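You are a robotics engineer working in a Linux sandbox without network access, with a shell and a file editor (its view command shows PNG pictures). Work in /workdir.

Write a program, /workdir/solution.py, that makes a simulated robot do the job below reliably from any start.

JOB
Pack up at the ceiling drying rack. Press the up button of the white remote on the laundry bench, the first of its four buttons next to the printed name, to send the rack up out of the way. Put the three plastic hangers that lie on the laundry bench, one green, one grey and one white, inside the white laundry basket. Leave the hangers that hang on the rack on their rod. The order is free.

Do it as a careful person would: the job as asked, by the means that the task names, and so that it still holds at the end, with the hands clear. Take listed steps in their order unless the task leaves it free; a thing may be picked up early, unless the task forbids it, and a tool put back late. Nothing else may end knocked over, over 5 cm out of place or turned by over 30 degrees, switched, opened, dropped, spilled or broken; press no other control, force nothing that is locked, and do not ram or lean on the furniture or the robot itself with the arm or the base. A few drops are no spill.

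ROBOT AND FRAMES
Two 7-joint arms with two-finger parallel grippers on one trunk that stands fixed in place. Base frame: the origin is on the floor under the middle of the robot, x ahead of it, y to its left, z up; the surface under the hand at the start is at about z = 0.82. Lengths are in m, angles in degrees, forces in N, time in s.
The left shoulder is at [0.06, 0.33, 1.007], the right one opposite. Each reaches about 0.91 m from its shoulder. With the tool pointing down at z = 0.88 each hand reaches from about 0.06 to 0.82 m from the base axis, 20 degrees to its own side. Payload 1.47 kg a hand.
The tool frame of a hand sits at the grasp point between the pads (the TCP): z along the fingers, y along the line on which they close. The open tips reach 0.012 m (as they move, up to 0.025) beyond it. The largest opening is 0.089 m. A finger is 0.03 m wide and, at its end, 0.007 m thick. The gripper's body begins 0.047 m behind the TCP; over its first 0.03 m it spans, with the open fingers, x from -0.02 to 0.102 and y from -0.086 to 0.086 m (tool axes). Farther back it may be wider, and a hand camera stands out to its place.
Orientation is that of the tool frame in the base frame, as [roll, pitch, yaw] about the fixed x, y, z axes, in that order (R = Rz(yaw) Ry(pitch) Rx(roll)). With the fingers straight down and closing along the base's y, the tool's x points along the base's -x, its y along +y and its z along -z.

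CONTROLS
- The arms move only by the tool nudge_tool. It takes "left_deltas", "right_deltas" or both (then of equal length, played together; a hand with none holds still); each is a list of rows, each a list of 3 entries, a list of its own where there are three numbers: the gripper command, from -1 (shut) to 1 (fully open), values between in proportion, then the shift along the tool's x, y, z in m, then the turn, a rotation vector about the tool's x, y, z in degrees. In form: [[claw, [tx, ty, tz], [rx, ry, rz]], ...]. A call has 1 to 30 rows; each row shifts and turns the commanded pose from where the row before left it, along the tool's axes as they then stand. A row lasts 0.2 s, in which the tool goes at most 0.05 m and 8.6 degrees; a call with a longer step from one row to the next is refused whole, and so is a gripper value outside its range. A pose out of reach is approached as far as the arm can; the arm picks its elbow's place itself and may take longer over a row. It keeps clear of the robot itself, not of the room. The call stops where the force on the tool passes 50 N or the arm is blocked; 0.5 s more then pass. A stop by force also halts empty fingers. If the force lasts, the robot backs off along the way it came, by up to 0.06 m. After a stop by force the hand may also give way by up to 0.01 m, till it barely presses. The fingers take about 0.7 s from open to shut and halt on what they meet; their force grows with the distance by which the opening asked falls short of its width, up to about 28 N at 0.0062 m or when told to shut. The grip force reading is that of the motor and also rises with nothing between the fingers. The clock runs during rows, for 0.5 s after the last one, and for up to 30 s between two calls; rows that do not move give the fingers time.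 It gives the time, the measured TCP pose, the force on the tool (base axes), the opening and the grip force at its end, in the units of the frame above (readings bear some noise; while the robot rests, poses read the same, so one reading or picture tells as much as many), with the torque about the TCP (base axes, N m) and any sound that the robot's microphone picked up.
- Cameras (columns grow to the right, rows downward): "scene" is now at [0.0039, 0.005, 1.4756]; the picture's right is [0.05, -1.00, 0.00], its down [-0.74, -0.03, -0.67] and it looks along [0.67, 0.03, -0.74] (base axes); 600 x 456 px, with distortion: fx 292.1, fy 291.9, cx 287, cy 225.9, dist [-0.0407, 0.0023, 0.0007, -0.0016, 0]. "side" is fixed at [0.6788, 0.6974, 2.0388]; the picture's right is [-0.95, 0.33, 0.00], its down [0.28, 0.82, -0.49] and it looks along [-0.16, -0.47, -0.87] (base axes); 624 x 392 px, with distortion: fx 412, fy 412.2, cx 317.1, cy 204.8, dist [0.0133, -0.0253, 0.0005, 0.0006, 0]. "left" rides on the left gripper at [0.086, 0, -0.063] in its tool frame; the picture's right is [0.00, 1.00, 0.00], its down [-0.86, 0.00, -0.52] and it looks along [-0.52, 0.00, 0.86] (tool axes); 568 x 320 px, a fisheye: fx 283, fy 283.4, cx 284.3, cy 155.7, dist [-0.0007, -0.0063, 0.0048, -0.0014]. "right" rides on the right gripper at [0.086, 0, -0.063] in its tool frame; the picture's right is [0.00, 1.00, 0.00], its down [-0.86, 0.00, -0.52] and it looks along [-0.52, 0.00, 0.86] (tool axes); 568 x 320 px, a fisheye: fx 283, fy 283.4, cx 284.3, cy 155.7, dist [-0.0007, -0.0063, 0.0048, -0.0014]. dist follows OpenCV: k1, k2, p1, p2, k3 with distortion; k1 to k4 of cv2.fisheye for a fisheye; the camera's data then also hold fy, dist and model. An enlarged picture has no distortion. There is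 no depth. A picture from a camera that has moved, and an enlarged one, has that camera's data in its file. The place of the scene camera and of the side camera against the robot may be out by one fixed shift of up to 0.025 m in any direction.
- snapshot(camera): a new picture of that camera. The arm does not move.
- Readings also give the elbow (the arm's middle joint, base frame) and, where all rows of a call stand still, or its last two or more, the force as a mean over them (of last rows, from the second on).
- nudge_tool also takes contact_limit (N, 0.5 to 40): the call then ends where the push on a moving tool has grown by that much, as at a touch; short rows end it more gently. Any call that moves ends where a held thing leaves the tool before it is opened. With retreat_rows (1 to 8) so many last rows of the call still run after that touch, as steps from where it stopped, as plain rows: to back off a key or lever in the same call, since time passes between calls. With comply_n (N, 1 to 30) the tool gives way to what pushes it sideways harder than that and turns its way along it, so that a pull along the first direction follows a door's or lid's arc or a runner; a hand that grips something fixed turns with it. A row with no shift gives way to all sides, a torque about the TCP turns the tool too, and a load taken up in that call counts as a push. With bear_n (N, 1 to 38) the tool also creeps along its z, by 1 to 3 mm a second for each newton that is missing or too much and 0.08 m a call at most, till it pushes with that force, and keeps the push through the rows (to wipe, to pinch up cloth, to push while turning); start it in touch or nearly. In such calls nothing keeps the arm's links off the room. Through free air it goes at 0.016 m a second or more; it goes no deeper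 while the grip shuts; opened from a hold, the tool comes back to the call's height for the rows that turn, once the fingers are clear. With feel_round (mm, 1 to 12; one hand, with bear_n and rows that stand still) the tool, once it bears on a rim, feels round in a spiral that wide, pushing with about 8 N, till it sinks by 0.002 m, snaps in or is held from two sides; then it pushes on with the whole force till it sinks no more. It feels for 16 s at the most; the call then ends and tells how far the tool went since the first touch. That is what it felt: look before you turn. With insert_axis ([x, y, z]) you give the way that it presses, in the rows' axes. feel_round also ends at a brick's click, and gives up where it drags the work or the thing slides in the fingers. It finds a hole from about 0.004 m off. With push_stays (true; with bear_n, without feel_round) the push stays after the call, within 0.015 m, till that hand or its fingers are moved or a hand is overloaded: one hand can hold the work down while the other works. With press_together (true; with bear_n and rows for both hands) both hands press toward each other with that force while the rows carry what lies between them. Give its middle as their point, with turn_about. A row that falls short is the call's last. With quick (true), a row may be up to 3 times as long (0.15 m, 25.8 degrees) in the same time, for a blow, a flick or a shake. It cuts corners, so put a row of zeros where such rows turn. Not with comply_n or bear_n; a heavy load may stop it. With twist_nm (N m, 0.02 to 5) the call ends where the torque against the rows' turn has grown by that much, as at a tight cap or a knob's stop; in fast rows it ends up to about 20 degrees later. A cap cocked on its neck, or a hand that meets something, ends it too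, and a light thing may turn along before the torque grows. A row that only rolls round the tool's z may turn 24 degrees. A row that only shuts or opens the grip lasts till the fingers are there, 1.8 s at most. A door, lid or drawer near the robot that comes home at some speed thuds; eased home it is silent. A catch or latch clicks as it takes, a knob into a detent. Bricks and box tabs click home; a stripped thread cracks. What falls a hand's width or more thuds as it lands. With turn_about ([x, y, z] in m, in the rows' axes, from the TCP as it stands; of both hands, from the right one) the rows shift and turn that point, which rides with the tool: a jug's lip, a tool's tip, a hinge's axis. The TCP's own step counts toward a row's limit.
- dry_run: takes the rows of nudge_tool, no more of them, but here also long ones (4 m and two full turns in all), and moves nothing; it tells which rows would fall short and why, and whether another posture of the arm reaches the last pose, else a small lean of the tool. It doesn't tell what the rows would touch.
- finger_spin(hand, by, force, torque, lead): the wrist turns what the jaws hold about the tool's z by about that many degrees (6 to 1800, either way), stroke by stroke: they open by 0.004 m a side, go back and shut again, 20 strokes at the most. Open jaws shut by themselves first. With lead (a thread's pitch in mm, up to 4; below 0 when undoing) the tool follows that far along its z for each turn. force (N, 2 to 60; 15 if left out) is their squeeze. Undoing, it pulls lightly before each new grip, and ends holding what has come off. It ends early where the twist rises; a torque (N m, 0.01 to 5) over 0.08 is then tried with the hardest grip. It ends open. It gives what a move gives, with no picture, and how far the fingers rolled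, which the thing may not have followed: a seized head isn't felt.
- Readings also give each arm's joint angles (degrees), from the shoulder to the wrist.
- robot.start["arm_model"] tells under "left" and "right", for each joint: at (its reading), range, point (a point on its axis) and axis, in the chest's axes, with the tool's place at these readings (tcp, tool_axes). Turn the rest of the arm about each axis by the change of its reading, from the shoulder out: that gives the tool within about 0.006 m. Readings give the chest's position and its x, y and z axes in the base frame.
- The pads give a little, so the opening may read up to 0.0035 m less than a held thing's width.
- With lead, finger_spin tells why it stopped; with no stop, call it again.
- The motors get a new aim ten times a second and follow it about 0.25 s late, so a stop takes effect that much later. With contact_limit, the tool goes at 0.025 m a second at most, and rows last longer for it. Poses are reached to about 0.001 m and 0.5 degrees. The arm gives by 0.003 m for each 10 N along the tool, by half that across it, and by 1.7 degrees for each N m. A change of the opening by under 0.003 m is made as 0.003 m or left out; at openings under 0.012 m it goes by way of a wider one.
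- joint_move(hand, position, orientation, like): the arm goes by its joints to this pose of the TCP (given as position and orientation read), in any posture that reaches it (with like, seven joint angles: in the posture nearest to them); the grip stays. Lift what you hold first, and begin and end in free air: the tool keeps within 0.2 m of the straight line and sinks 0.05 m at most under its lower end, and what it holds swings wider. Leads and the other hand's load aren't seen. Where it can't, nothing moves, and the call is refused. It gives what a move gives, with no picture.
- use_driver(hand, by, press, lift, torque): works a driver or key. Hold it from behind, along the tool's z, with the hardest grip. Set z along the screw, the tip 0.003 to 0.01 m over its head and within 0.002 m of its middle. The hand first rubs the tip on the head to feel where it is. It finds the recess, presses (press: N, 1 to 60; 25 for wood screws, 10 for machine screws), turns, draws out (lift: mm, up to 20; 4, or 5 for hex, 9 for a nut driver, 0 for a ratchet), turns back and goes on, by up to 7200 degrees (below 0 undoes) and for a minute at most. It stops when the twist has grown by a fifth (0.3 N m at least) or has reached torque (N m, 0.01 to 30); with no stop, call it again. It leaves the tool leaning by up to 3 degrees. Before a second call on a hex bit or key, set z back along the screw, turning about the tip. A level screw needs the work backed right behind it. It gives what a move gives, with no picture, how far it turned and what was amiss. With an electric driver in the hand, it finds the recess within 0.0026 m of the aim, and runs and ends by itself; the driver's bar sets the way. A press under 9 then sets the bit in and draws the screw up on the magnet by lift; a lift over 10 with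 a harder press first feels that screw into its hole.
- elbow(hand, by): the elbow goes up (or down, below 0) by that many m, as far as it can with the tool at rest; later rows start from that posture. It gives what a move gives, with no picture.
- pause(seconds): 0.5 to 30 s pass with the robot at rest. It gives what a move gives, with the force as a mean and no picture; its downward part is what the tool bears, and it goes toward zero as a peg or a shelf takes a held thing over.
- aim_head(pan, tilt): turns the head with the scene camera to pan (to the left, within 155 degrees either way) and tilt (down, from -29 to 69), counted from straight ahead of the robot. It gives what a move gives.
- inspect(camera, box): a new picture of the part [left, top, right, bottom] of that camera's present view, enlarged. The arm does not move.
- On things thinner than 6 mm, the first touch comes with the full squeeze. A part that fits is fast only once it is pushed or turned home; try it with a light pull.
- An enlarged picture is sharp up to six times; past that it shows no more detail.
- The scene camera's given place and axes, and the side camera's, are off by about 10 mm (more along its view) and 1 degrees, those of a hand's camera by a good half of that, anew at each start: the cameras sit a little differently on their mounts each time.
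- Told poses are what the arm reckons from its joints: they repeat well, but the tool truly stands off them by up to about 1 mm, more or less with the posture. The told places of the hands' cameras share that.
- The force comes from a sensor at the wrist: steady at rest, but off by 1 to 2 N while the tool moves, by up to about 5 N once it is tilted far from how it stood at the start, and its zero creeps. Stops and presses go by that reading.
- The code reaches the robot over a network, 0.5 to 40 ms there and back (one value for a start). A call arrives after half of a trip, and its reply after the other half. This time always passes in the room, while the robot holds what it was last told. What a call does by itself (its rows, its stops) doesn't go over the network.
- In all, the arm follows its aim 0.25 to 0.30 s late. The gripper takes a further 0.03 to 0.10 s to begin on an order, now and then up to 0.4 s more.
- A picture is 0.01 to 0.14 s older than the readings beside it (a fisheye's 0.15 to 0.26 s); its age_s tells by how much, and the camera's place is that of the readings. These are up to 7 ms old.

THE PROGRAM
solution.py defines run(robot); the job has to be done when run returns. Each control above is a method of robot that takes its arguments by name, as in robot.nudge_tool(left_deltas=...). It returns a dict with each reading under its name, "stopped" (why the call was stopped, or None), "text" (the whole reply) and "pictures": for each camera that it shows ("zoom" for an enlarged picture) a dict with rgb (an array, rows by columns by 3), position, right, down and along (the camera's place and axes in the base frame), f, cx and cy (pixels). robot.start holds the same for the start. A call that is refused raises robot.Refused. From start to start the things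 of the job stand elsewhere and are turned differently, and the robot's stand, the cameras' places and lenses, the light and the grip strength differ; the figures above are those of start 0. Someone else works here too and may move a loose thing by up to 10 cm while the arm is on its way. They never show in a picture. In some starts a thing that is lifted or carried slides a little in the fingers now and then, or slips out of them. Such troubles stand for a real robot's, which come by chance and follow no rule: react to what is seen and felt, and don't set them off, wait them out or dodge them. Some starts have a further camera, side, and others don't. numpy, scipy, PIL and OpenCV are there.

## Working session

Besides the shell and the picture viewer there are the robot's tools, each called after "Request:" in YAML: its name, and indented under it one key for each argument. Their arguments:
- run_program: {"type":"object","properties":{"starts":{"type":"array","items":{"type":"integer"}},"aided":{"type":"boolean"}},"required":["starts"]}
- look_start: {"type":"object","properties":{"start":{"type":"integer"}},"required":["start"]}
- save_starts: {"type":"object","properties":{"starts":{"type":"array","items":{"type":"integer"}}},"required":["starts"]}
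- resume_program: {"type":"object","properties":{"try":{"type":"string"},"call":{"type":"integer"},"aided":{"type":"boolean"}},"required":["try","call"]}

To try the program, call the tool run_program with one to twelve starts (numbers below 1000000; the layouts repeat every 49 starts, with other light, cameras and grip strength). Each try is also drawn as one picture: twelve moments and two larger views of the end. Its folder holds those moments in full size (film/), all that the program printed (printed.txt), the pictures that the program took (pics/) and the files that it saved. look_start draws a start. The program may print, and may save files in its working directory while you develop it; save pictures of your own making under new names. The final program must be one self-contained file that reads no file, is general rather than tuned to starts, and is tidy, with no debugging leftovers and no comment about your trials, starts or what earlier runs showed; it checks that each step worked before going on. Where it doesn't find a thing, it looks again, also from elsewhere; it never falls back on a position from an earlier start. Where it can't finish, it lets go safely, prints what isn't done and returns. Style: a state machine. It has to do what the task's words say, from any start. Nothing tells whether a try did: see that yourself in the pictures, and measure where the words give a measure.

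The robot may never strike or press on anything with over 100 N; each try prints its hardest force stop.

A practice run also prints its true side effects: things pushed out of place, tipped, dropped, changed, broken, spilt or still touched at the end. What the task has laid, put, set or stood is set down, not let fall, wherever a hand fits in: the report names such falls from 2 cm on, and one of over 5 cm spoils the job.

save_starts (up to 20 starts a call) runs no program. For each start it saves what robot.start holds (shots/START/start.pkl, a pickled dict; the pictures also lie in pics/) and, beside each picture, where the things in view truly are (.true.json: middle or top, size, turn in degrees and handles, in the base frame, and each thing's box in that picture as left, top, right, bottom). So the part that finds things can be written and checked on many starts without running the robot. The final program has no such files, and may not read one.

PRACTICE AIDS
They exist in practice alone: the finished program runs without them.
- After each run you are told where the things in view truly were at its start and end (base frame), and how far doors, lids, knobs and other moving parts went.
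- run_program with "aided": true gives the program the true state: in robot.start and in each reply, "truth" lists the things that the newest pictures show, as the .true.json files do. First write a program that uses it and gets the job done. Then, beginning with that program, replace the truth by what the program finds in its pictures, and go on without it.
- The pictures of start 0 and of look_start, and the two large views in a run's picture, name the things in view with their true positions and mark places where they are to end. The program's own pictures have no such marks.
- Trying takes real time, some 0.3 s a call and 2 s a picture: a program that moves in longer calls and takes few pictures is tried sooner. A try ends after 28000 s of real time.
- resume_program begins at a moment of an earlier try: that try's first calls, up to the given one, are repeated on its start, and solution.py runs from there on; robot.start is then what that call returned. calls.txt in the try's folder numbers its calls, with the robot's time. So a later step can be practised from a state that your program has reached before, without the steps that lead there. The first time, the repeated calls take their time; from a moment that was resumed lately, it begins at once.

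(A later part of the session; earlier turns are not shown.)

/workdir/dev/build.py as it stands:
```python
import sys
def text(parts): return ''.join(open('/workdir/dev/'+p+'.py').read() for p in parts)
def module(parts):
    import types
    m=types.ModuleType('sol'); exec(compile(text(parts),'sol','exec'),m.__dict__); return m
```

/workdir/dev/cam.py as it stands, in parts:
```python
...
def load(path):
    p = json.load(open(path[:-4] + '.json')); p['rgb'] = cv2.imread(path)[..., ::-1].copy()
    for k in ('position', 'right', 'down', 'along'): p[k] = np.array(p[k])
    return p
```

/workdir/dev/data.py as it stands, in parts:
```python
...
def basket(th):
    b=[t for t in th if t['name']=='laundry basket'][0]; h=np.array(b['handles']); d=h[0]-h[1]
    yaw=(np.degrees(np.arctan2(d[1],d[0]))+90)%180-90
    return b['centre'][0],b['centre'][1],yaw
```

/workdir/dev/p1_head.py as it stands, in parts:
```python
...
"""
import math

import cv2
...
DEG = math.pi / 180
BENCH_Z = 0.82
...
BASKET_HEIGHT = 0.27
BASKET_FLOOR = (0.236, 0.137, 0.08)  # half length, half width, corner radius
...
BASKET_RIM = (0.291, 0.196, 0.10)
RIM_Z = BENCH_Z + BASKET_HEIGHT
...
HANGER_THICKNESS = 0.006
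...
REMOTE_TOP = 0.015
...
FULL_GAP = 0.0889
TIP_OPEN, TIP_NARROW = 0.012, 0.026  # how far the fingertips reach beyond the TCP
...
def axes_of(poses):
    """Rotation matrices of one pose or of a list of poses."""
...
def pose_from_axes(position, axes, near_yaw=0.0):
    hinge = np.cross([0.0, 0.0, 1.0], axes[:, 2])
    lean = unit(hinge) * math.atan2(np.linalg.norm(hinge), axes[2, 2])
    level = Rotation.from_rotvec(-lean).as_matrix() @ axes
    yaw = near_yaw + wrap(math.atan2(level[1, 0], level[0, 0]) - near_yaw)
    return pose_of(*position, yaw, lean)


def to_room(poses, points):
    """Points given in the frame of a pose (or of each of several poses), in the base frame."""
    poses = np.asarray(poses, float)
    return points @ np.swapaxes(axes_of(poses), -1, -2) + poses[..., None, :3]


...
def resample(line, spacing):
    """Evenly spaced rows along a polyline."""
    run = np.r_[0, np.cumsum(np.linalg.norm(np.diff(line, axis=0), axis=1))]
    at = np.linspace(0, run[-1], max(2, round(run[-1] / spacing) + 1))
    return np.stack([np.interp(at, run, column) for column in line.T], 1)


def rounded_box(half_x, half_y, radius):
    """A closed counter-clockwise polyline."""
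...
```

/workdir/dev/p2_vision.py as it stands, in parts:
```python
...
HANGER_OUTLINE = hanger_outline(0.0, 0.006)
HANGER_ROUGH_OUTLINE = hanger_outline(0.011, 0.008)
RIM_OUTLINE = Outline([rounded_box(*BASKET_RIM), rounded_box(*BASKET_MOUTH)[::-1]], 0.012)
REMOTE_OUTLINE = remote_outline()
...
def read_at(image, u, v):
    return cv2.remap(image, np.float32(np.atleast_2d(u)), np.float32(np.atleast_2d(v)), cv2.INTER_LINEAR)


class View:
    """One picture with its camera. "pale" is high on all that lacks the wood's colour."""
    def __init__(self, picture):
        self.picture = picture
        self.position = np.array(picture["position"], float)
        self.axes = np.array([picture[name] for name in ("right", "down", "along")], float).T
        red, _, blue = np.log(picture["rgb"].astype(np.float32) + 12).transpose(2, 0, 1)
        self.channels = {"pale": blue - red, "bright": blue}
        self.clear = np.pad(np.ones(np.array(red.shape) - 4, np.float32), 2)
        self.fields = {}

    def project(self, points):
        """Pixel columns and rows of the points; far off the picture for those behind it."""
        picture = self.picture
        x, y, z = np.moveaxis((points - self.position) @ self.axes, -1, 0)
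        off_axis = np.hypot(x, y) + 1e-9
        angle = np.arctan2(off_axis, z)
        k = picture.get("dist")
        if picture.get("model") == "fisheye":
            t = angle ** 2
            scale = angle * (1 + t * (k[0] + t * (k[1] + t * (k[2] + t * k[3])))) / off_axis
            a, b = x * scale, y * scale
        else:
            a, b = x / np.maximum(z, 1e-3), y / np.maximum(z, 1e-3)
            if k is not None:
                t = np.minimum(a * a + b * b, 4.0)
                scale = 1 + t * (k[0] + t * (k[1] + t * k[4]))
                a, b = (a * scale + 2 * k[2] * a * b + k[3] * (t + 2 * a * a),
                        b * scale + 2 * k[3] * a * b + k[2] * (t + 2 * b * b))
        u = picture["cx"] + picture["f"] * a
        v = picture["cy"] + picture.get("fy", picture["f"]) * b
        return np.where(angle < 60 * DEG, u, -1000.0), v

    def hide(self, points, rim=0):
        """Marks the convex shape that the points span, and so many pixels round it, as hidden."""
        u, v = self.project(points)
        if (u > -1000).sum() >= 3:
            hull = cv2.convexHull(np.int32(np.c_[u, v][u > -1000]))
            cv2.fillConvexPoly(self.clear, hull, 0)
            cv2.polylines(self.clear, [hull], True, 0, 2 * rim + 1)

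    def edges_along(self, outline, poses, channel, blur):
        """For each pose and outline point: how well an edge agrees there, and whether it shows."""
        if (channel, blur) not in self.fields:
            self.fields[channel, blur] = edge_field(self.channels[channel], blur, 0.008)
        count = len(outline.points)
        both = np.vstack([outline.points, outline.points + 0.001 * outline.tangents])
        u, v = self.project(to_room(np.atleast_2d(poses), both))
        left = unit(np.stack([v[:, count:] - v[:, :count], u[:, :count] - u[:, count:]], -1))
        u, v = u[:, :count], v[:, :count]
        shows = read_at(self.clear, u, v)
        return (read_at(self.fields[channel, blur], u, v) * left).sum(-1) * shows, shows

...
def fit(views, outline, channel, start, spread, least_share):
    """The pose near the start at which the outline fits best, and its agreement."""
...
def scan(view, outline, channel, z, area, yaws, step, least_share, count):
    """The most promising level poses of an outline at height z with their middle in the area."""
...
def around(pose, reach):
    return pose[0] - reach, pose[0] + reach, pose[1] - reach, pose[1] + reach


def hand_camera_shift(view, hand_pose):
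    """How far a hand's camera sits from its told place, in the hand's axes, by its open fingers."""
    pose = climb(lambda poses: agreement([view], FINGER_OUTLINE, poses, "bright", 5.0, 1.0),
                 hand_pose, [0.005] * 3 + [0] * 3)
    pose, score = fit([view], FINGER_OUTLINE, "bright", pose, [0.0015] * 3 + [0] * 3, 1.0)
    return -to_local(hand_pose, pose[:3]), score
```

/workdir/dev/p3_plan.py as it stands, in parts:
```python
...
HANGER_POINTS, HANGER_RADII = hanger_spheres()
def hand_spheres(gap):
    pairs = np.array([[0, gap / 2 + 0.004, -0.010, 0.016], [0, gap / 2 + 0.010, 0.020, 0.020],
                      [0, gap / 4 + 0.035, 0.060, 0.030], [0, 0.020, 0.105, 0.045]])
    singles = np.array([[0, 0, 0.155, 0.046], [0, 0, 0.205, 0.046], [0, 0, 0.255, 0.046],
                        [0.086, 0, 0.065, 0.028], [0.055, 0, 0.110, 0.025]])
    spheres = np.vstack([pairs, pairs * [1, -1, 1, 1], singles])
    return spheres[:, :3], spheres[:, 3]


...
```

View /workdir/dev/m1.png

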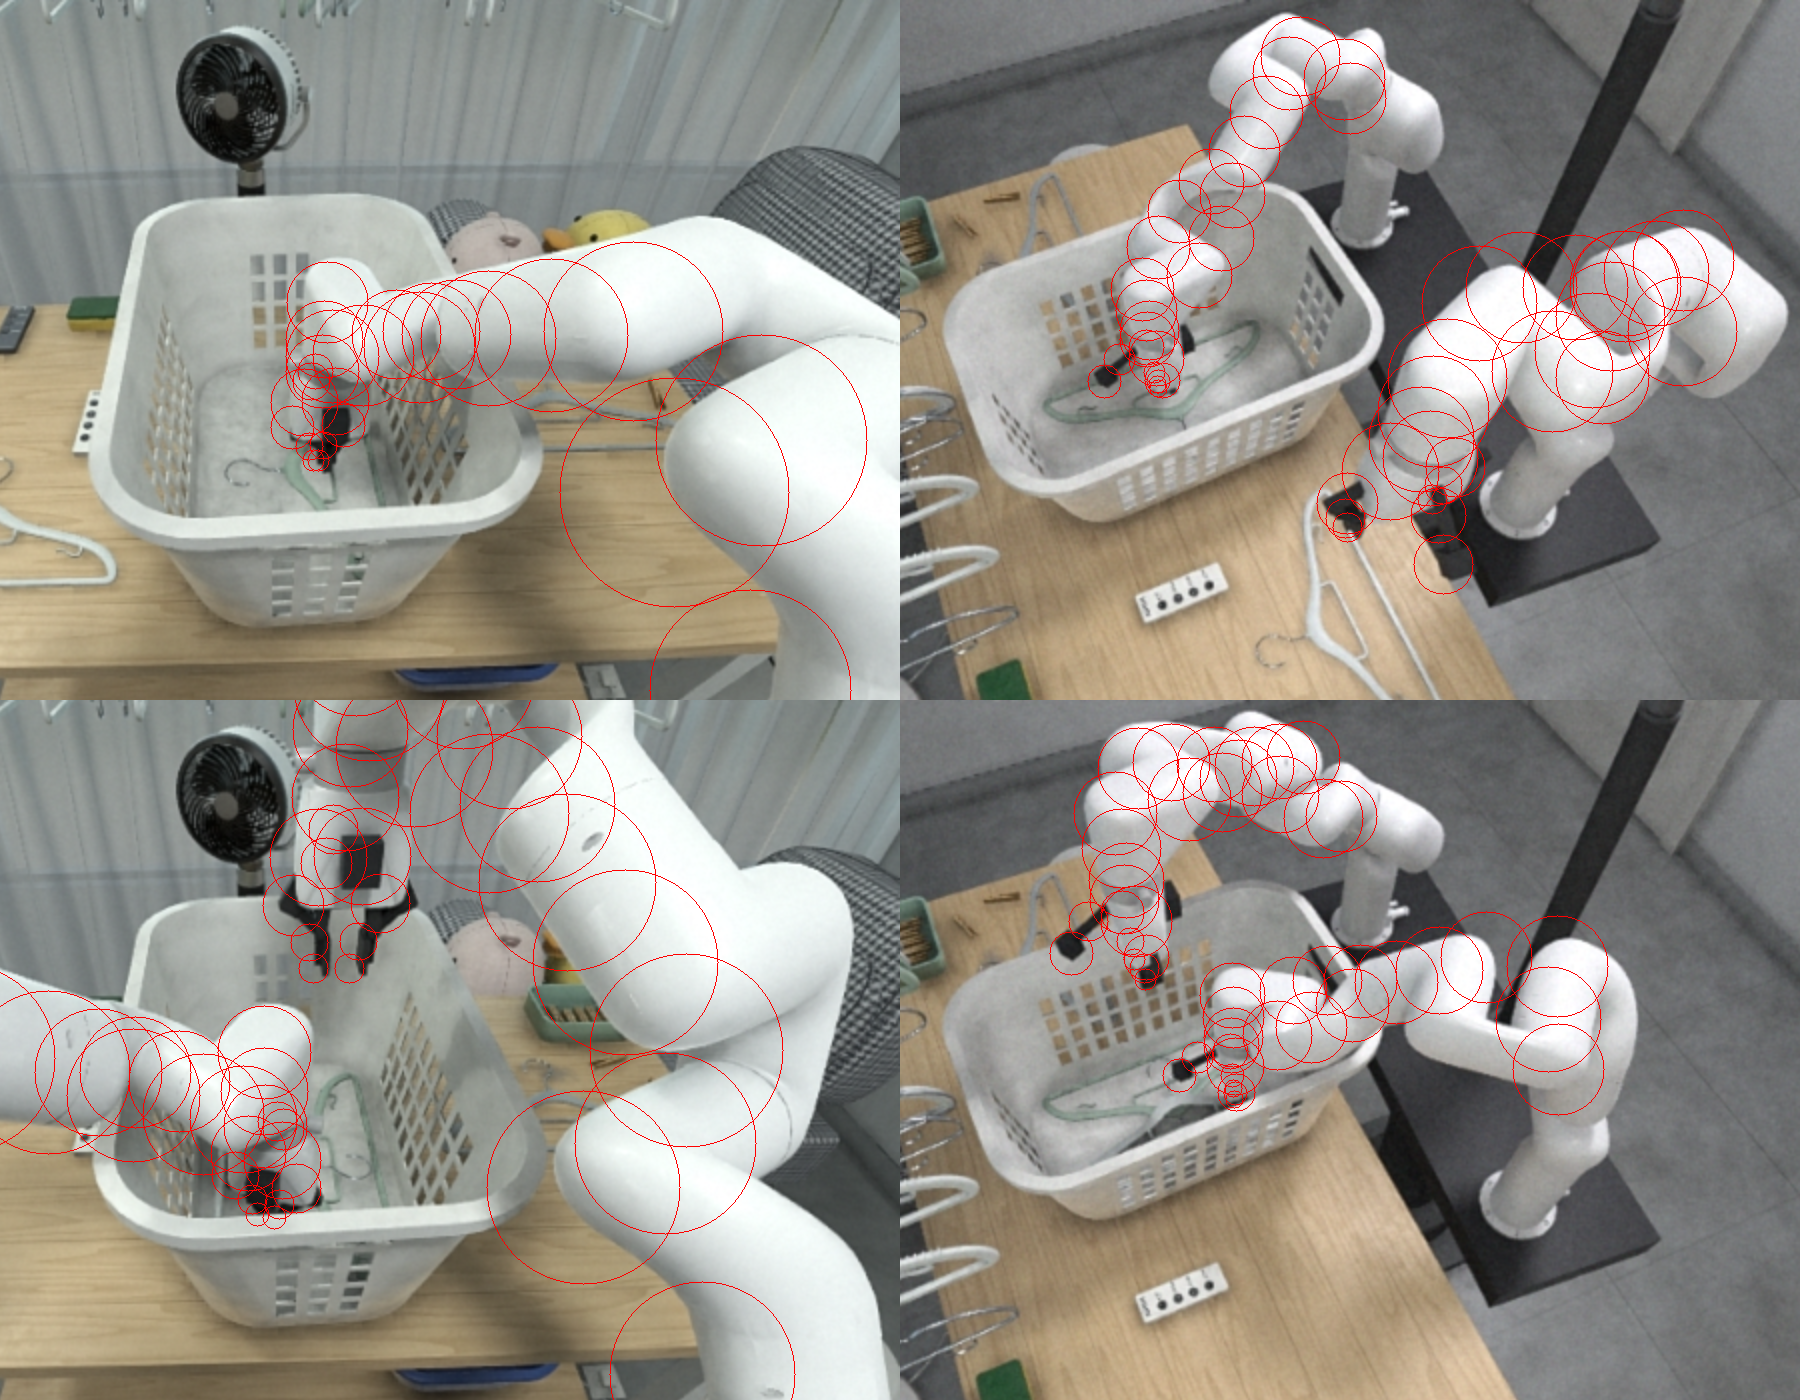

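```bash
cd /workdir/dev; python3 - <<'E'
s=open('p3_plan.py').read()
s=s.replace("[0.086, 0, 0.065, 0.028], [0.055, 0, 0.110, 0.025]])","[0.086, 0, 0.065, 0.028], [0.055, 0, 0.110, 0.025], [-0.045, 0, 0.125, 0.025]])")
open('p3_plan.py','w').write(s)
s=open('p2_vision.py').read()
s=s.replace('''        self.clear = np.pad(np.ones(np.array(red.shape) - 4, np.float32), 2)
        self.fields = {}
''','''        self.fields = {}
        self.fisheye = picture.get("model") == "fisheye"
        self.clear = np.pad(np.ones(np.array(red.shape) - 4, np.float32), 2)
        if self.fisheye:
            v, u = np.indices(red.shape)
            self.clear[np.hypot(u - picture["cx"], v - picture["cy"]) > 61 * DEG * picture["f"]] = 0
''')
s=s.replace('''        if picture.get("model") == "fisheye":
            t = angle''','''        if self.fisheye:
            t = angle''')
s=s.replace("np.where(angle < 60 * DEG, u, -1000.0)","np.where(angle < (100 if self.fisheye else 62) * DEG, u, -1000.0)")
a=s.index('    def hide('); b=s.index('    def edges_along')
s=s[:a]+'''    def without(self, points, rim):
        """This view less the convex shape that the points span and so many pixels round it."""
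        u, v = self.project(points)
        view = copy.copy(self)
        view.clear = self.clear.copy()
        if (u > -1000).sum() >= 3:
            hull = cv2.convexHull(np.int32(np.c_[u, v][u > -1000]))
            cv2.fillConvexPoly(view.clear, hull, 0)
            cv2.polylines(view.clear, [hull], True, 0, 2 * rim + 1)
        return view

'''+s[b:]
s+='''
def without_fingers(view, hand_pose, gap):
    tip = np.interp(gap, [0.036, 0.058, FULL_GAP], [TIP_NARROW, 0.0227, TIP_OPEN])
    for sign in (-1, 1):
        for section in ([(0, 0), (0.008, 0), (0, 0.04), (0.010, 0.04)],
                        [(0, 0.02), (0.018, 0.02), (0, 0.07), (0.035, 0.07)]):
            corners = np.array([[x, sign * (gap / 2 + y), z - tip] for x in (-0.016, 0.016) for y, z in section])
            view = view.without(to_room(hand_pose, corners), 3)
    return view


def without_basket(view, basket):
    rings = [np.c_[ring, np.full(len(ring), z)] for ring, z in (
        (resample(rounded_box(*BASKET_RIM), 0.03), 0.0), (resample(rounded_box(*BASKET_RIM), 0.03), -0.02),
        (resample(rounded_box(*BASKET_FLOOR), 0.03), -BASKET_HEIGHT))]
    return view.without(to_room(basket, np.vstack(rings)), 3)


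# ---------------------------------------------------------------- finding things

ALL_YAWS = np.arange(0, 360, 3) * DEG
LYING_Z = BENCH_Z + HANGER_THICKNESS / 2
RIM_SEEN, HANGER_SEEN, REMOTE_SEEN = 0.3, 0.4, 0.45  # the least agreement that counts as a find


def best_of(fits):
    return max(fits, key=lambda found: found[1])


def find_rim(view, area, yaws, height_spread=0.0):
    starts = scan(view, RIM_OUTLINE, "bright", RIM_Z, area, yaws, 0.006, 0.5, 3)
    spread = [0.008, 0.008, height_spread, 0.03, 0, 0]
    return best_of(fit([view], RIM_OUTLINE, "bright", start, spread, 0.5) for start in starts)


def find_remote(view, area):
    starts = scan(view, REMOTE_OUTLINE, "bright", BENCH_Z + REMOTE_TOP, area, ALL_YAWS[::2], 0.003, 0.8, 4)
    return best_of(fit([view], REMOTE_OUTLINE, "bright", start, [0.003, 0.003, 0, 0.06, 0, 0], 0.8)
                   for start in starts)


def find_hangers(view, area, yaws=ALL_YAWS, count=4):
    """Hangers that lie level on the bench, as pairs of pose and agreement, the clearest first."""
    starts = scan(view, HANGER_ROUGH_OUTLINE, "pale", LYING_Z, area, yaws, 0.005, 0.4, count)
    fits = [fit([view], HANGER_OUTLINE, "pale", start, [0.004, 0.004, 0, 0.025, 0, 0], 0.35) for start in starts]
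    return distinct(fits)


def hanger_offset(one, other):
    """How far the points of a hanger lie apart in two poses, at the most."""
    return np.linalg.norm(to_room(one, HANGER_POINTS) - to_room(other, HANGER_POINTS), axis=1).max()


def distinct(fits):
    kept = []
    for pose, score in sorted(fits, key=lambda found: -found[1]):
        if score > HANGER_SEEN and all(hanger_offset(pose, other) > 0.05 for other, _ in kept):
            kept.append((pose, score))
    return kept


def lowest_rod_elevation(view):
    """The angle above the horizon of the lowest long level bar ahead, which is the rack's rod."""
    azimuths, elevations = np.arange(-30, 30, 0.2) * DEG, np.arange(-10, 36, 0.2) * DEG
    across, up = np.meshgrid(np.tan(azimuths), np.tan(elevations))
    u, v = view.project(view.position + np.dstack([np.ones_like(up), across, up]))
    image = cv2.GaussianBlur(read_at(view.channels["bright"], u, v), (0, 0), sigmaX=3, sigmaY=1)
    shows = cv2.erode(read_at(view.clear, u, v), np.ones((15, 15)))
    darker = np.minimum(np.roll(image, 5, 0), np.roll(image, -5, 0)) - image
    lines = cv2.HoughLines(np.uint8((darker > 0.06) & (shows > 0.5)), 1, 0.5 * DEG, int(0.6 * len(azimuths)),
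                           min_theta=84 * DEG, max_theta=96 * DEG)
    if lines is None:
        return elevations[-1]
    rho, theta = lines[:, 0].T
    rows = (rho - len(azimuths) / 2 * np.cos(theta)) / np.sin(theta)
    return elevations[0] + rows.min() * 0.2 * DEG

'''
open('p2_vision.py','w').write(s)
s=open('p1_head.py').read()
s=s.replace("import math\n","import copy\nimport math\n")
open('p1_head.py','w').write(s)
E
cat > t1.py <<'E'
from build import *; from data import *; from cam import load; import time, glob
from scipy.spatial.transform import Rotation as Rot
m=module(['p1_head','p2_vision','p3_plan']); S=[];E1=[]
np.set_printoptions(precision=2,suppress=True,linewidth=200)
print([round(m.lowest_rod_elevation(m.View(load(f)))/m.DEG,1) for f in sorted(glob.glob('../runs/007_start0/pics/0[1-9]*scene.png'))])
for n in starts():
    if n>58: continue
    s,th=get(n); x,y,yaw=basket(th); t0=time.time()
    sv=m.View(s['pictures']['scene']); ps,qs=m.find_rim(sv,(0.3,0.9,-0.3,0.3),np.arange(-90,90,3)*m.DEG,0.01); V=[]
    for c in ('left','right'):
        v=m.View(s['pictures'][c]); R=Rot.from_euler('xyz',s[c+'_orientation'],degrees=True).as_matrix()
        tool=m.pose_from_axes(s[c+'_position'],R*[1,-1,-1])
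        sh,sc=m.hand_camera_shift(v,tool); S.append(np.r_[sh*1000,sc]); v.position=v.position+m.axes_of(tool)@sh
        V.append(m.without_fingers(v,tool,0.0889))
    p,q=m.best_of(m.fit(V,m.RIM_OUTLINE,'bright',m.find_rim(v,m.around(ps,0.09),ps[3]+np.arange(-6,7,2)*m.DEG)[0],[.004,.004,0,.01,0,0],1.0) for v in V)
    e=np.r_[(ps[:3]-[x,y,1.09])*1000,np.degrees(ps[3])-yaw,qs,(p[:2]-[x,y])*1000,np.degrees(p[3])-yaw,q]
    if n%49 not in (8,23): E1.append(e)
    if n%49 in (8,23) or abs(e[5:7]).max()>4 or q<0.45 or qs<0.4: print(n,e,round(time.time()-t0,1))
S,E=map(np.array,(S,E1))
print(S.mean(0),S.std(0),np.abs(S).max(0),S[:,3].min())
print(E.mean(0),E.std(0),np.abs(E).max(0),E.min(0),sep='\n')
E
time python3 t1.py
```

```text
[np.float64(-4.8), np.float64(4.5), np.float64(11.6), np.float64(18.9), np.float64(25.3), np.float64(31.3), np.float64(32.8)]
1 [ 18.96 -26.93  15.12  -0.6    0.4    0.5    0.84  -0.26   0.59] 1.0
3 [20.7  39.96  2.77 -0.23  0.29 -0.05  0.76 -0.77  0.41] 1.0
8 [  4.87 -28.4  -26.77  -1.78   0.25  56.13 -34.22  -7.12   0.02] 1.1
16 [ 12.25 -10.93   2.7    0.2    0.66   1.67  -1.19  -0.6    0.42] 1.1
18 [ 9.23 -3.69  9.28  0.59  0.47 -1.73 -5.34 -0.58  0.52] 1.0
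22 [ 3.13 -2.3   8.26  1.82  0.29 -1.93 -0.9   0.66  0.35] 1.0
23 [ 419.15 -266.05   19.89   -7.74    0.25  362.81 -205.83    3.66    0.1 ] 1.1
28 [ 8.44 -3.25 17.26  0.68  0.57 -1.82 -4.49 -0.77  0.62] 1.0
34 [ -84.77  -91.81    9.11  -89.59    0.34  -93.03 -100.52  -89.97    0.28] 1.0
36 [ 1.45 11.11 11.92 -0.71  0.63  0.62  1.22  0.27  0.44] 1.1
38 [ -1.    14.33 -13.59   0.97   0.36   0.28   0.45  -0.12   0.73] 1.0
39 [-2.73  6.12 15.83  0.23  0.72  1.22  1.74  0.38  0.42] 1.0
40 [42.2  -6.8   7.8  -1.31  0.32  2.41 -1.66 -0.39  0.54] 1.1
50 [ 8.97 22.08 22.11  0.57  0.43 -2.95 -4.85 -0.42  0.55] 1.1
57 [  -3.57  -40.48    3.17   -2.28    0.25  -40.77 -110.17  -10.98    0.  ] 1.1
[-0.58 -0.49 -0.87  0.82] [4.94 3.7  6.42 0.11] [14.43  9.65 19.29  0.91] 0.16110939130042934
[ 4.08  0.42  8.99 -1.73  0.52 -2.23 -3.05 -2.08  0.56]
[18.27 19.22  9.14 12.97  0.1  13.46 14.48 12.96  0.09]
[ 84.77  91.81  26.89  89.59   0.72  93.03 100.52  89.97   0.73]
[ -84.77  -91.81  -14.82  -89.59    0.29  -93.03 -100.52  -89.97    0.28]
real	0m53.031s
user	0m52.951s
sys	0m0.280s
```

```bash
cd /workdir; ls -la . dev; cat dev/build.py; cat dev/p1_head.py
```

```text
.:
total 36
drwxr-xr-x  7 agent agent 4096 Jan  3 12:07 .
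drwxr-xr-x 22 root  root  4096 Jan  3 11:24 ..
drwxr-xr-x  2 agent agent 4096 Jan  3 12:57 dev
drwxr-xr-x  2 agent agent 4096 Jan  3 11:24 pics
drwxr-xr-x  6 agent agent 4096 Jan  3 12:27 runs
drwxr-xr-x 59 agent agent 4096 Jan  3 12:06 shots
-rw-r--r--  1 agent agent 5323 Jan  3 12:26 solution.py
drwxr-xr-x  3 agent agent 4096 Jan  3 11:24 start0

dev:
total 5572
drwxr-xr-x 2 agent agent    4096 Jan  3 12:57 .
drwxr-xr-x 7 agent agent    4096 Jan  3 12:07 ..
-rw-r--r-- 1 agent agent    1927 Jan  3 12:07 base.py
-rw-r--r-- 1 agent agent     224 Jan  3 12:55 build.py
-rw-r--r-- 1 agent agent    1561 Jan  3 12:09 cam.py
-rw-r--r-- 1 agent agent     652 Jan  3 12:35 data.py
-rw-r--r-- 1 agent agent     601 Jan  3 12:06 lst.py
-rw-r--r-- 1 agent agent 3169023 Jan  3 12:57 m1.png
-rw-r--r-- 1 agent agent 2449041 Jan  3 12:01 m2.png
-rw-r--r-- 1 agent agent     647 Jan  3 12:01 mosaic.py
-rw-r--r-- 1 agent agent    5694 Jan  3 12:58 p1_head.py
-rw-r--r-- 1 agent agent   13323 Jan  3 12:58 p2_vision.py
-rw-r--r-- 1 agent agent    6007 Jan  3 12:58 p3_plan.py
-rw-r--r-- 1 agent agent    1495 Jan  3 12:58 t1.py
-rw-r--r-- 1 agent agent    1213 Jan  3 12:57 t2.py
-rw-r--r-- 1 agent agent    1385 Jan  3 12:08 x1.py
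-rw-r--r-- 1 agent agent    1812 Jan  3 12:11 x2.py
-rw-r--r-- 1 agent agent    3396 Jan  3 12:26 x3.py
import sys
def text(parts): return ''.join(open('/workdir/dev/'+p+'.py').read() for p in parts)
def module(parts):
    import types
    m=types.ModuleType('sol'); exec(compile(text(parts),'sol','exec'),m.__dict__); return m
"""Pack up at the ceiling drying rack.

A state machine presses the remote's up button, watches the rack rise, and then lays the three
hangers from the bench on the floor of the laundry basket. Things are found by fitting their
outlines to the edges in the cameras' pictures; the arms' paths are bent round the basket.

Lengths are in metres and angles in radians. A pose is [x, y, z, yaw, lean_x, lean_y]: a turn
about the vertical, followed by a small turn about a level axis given as a rotation vector.
"""
import copy
import math

import cv2
import numpy as np
from scipy.optimize import minimize
from scipy.spatial.transform import Rotation

HANDS = ("left", "right")
SIDE = {"left": 1.0, "right": -1.0}
DEG = math.pi / 180

BENCH_Z = 0.82
BENCH_AREA = (0.20, 1.00, -0.80, 0.80)

BASKET_HEIGHT = 0.27
BASKET_FLOOR = (0.236, 0.137, 0.08)  # half length, half width, corner radius
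BASKET_MOUTH = (0.272, 0.177, 0.082)
BASKET_RIM = (0.291, 0.196, 0.10)
RIM_Z = BENCH_Z + BASKET_HEIGHT

HANGER_COUNT = 3
HANGER_THICKNESS = 0.006
# A hanger's x runs along its bottom bar and its y toward the hook. Rows: x, y, width.
HANGER_ARCH = np.array([
    [0, 12.5, 24], [20, 9, 22.5], [40, -4, 17.5], [60, -16, 14.5], [80, -23, 13.7],
    [120, -35, 13.3], [140, -41.5, 13.3], [160, -49.5, 13.3], [179, -63, 14], [192, -79, 14],
    [198, -95, 12]]) / 1000
HANGER_BOTTOM_BAR = np.array([[-185, -104, 7.5], [185, -104, 7.5]]) / 1000
HANGER_INNER_BAR = np.array([[-52, -42.5, 4.7], [52, -42.5, 4.7]]) / 1000

REMOTE_HALF = (0.0675, 0.023)
REMOTE_TOP = 0.015
# A remote's x points to its printed name. The up button comes first.
REMOTE_BUTTONS = np.array([[0.0335 - 0.025 * i, 0.0087] for i in range(4)])
REMOTE_NAME_X = 0.056

FULL_GAP = 0.0889
TIP_OPEN, TIP_NARROW = 0.012, 0.026  # how far the fingertips reach beyond the TCP
TOOL_FLIP = np.array([1.0, -1.0, -1.0])  # a hand's pose has z up, where the tool frame has it down


# ---------------------------------------------------------------- geometry

def wrap(angle, period=2 * math.pi):
    return (angle + period / 2) % period - period / 2


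def unit(vectors):
    return vectors / (np.linalg.norm(vectors, axis=-1, keepdims=True) + 1e-12)


def pose_of(x, y, z, yaw=0.0, lean=(0.0, 0.0)):
    return np.array([x, y, z, yaw, lean[0], lean[1]], float)


def axes_of(poses):
    """Rotation matrices of one pose or of a list of poses."""
    poses = np.asarray(poses, float)
    zero = np.zeros_like(poses[..., 3])
    lean = Rotation.from_rotvec(np.stack([poses[..., 4], poses[..., 5], zero], -1))
    yaw = Rotation.from_rotvec(np.stack([zero, zero, poses[..., 3]], -1))
    return (lean * yaw).as_matrix()


def pose_from_axes(position, axes, near_yaw=0.0):
    hinge = np.cross([0.0, 0.0, 1.0], axes[:, 2])
    lean = unit(hinge) * math.atan2(np.linalg.norm(hinge), axes[2, 2])
    level = Rotation.from_rotvec(-lean).as_matrix() @ axes
    yaw = near_yaw + wrap(math.atan2(level[1, 0], level[0, 0]) - near_yaw)
    return pose_of(*position, yaw, lean)


def to_room(poses, points):
    """Points given in the frame of a pose (or of each of several poses), in the base frame."""
    poses = np.asarray(poses, float)
    return points @ np.swapaxes(axes_of(poses), -1, -2) + poses[..., None, :3]


def to_local(pose, points):
    return (points - pose[:3]) @ axes_of(pose)


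def compose(outer, inner):
    """The pose "inner", given in the frame of "outer", in the base frame."""
    return pose_from_axes(to_room(outer, inner[None, :3])[0], axes_of(outer) @ axes_of(inner), outer[3] + inner[3])


def invert(pose):
    return pose_from_axes(to_local(pose, np.zeros(3)), axes_of(pose).T, -pose[3])


def raised(pose, z):
    return pose_of(pose[0], pose[1], z, pose[3], pose[4:])


def rounded_box_distance(x, y, half_x, half_y, radius):
    dx, dy = np.abs(x) - half_x + radius, np.abs(y) - half_y + radius
    outside = np.hypot(np.maximum(dx, 0), np.maximum(dy, 0))
    return outside + np.minimum(np.maximum(dx, dy), 0) - radius


def basket_wall_distance(basket, points):
    """Level distance from the basket's wall, below 0 inside, and height over the basket's foot."""
    local = to_local(basket, points)
    height = local[..., 2] + BASKET_HEIGHT
    share = np.clip(height / BASKET_HEIGHT, 0, 1)
    size = [low + share * (high - low) for low, high in zip(BASKET_FLOOR, BASKET_MOUTH)]
    return rounded_box_distance(local[..., 0], local[..., 1], *size), height


def basket_distance(basket, points):
    """Distance from the basket's wall and lip. A basket's pose is that of its rim's middle."""
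    level, height = basket_wall_distance(basket, points)
    wall = np.hypot(level, np.maximum(height - BASKET_HEIGHT + 0.01, 0))
    lip = np.hypot(level - 0.01, height - BASKET_HEIGHT + 0.01) - 0.012
    return np.minimum(wall, lip)


def resample(line, spacing):
    """Evenly spaced rows along a polyline."""
    run = np.r_[0, np.cumsum(np.linalg.norm(np.diff(line, axis=0), axis=1))]
    at = np.linspace(0, run[-1], max(2, round(run[-1] / spacing) + 1))
    return np.stack([np.interp(at, run, column) for column in line.T], 1)


def rounded_box(half_x, half_y, radius):
    """A closed counter-clockwise polyline."""
    corners = []
    for quarter, (sx, sy) in enumerate([(1, 1), (-1, 1), (-1, -1), (1, -1)]):
        angles = (quarter + np.linspace(0, 1, 8)) * math.pi / 2
        corners.append(np.c_[sx * (half_x - radius) + radius * np.cos(angles),
                             sy * (half_y - radius) + radius * np.sin(angles)])
    return np.vstack(corners + [corners[0][:1]])


def hanger_bars():
    arch = np.vstack([HANGER_ARCH[:0:-1] * [-1, 1, 1], HANGER_ARCH])
    return [arch, HANGER_BOTTOM_BAR, HANGER_INNER_BAR]
```

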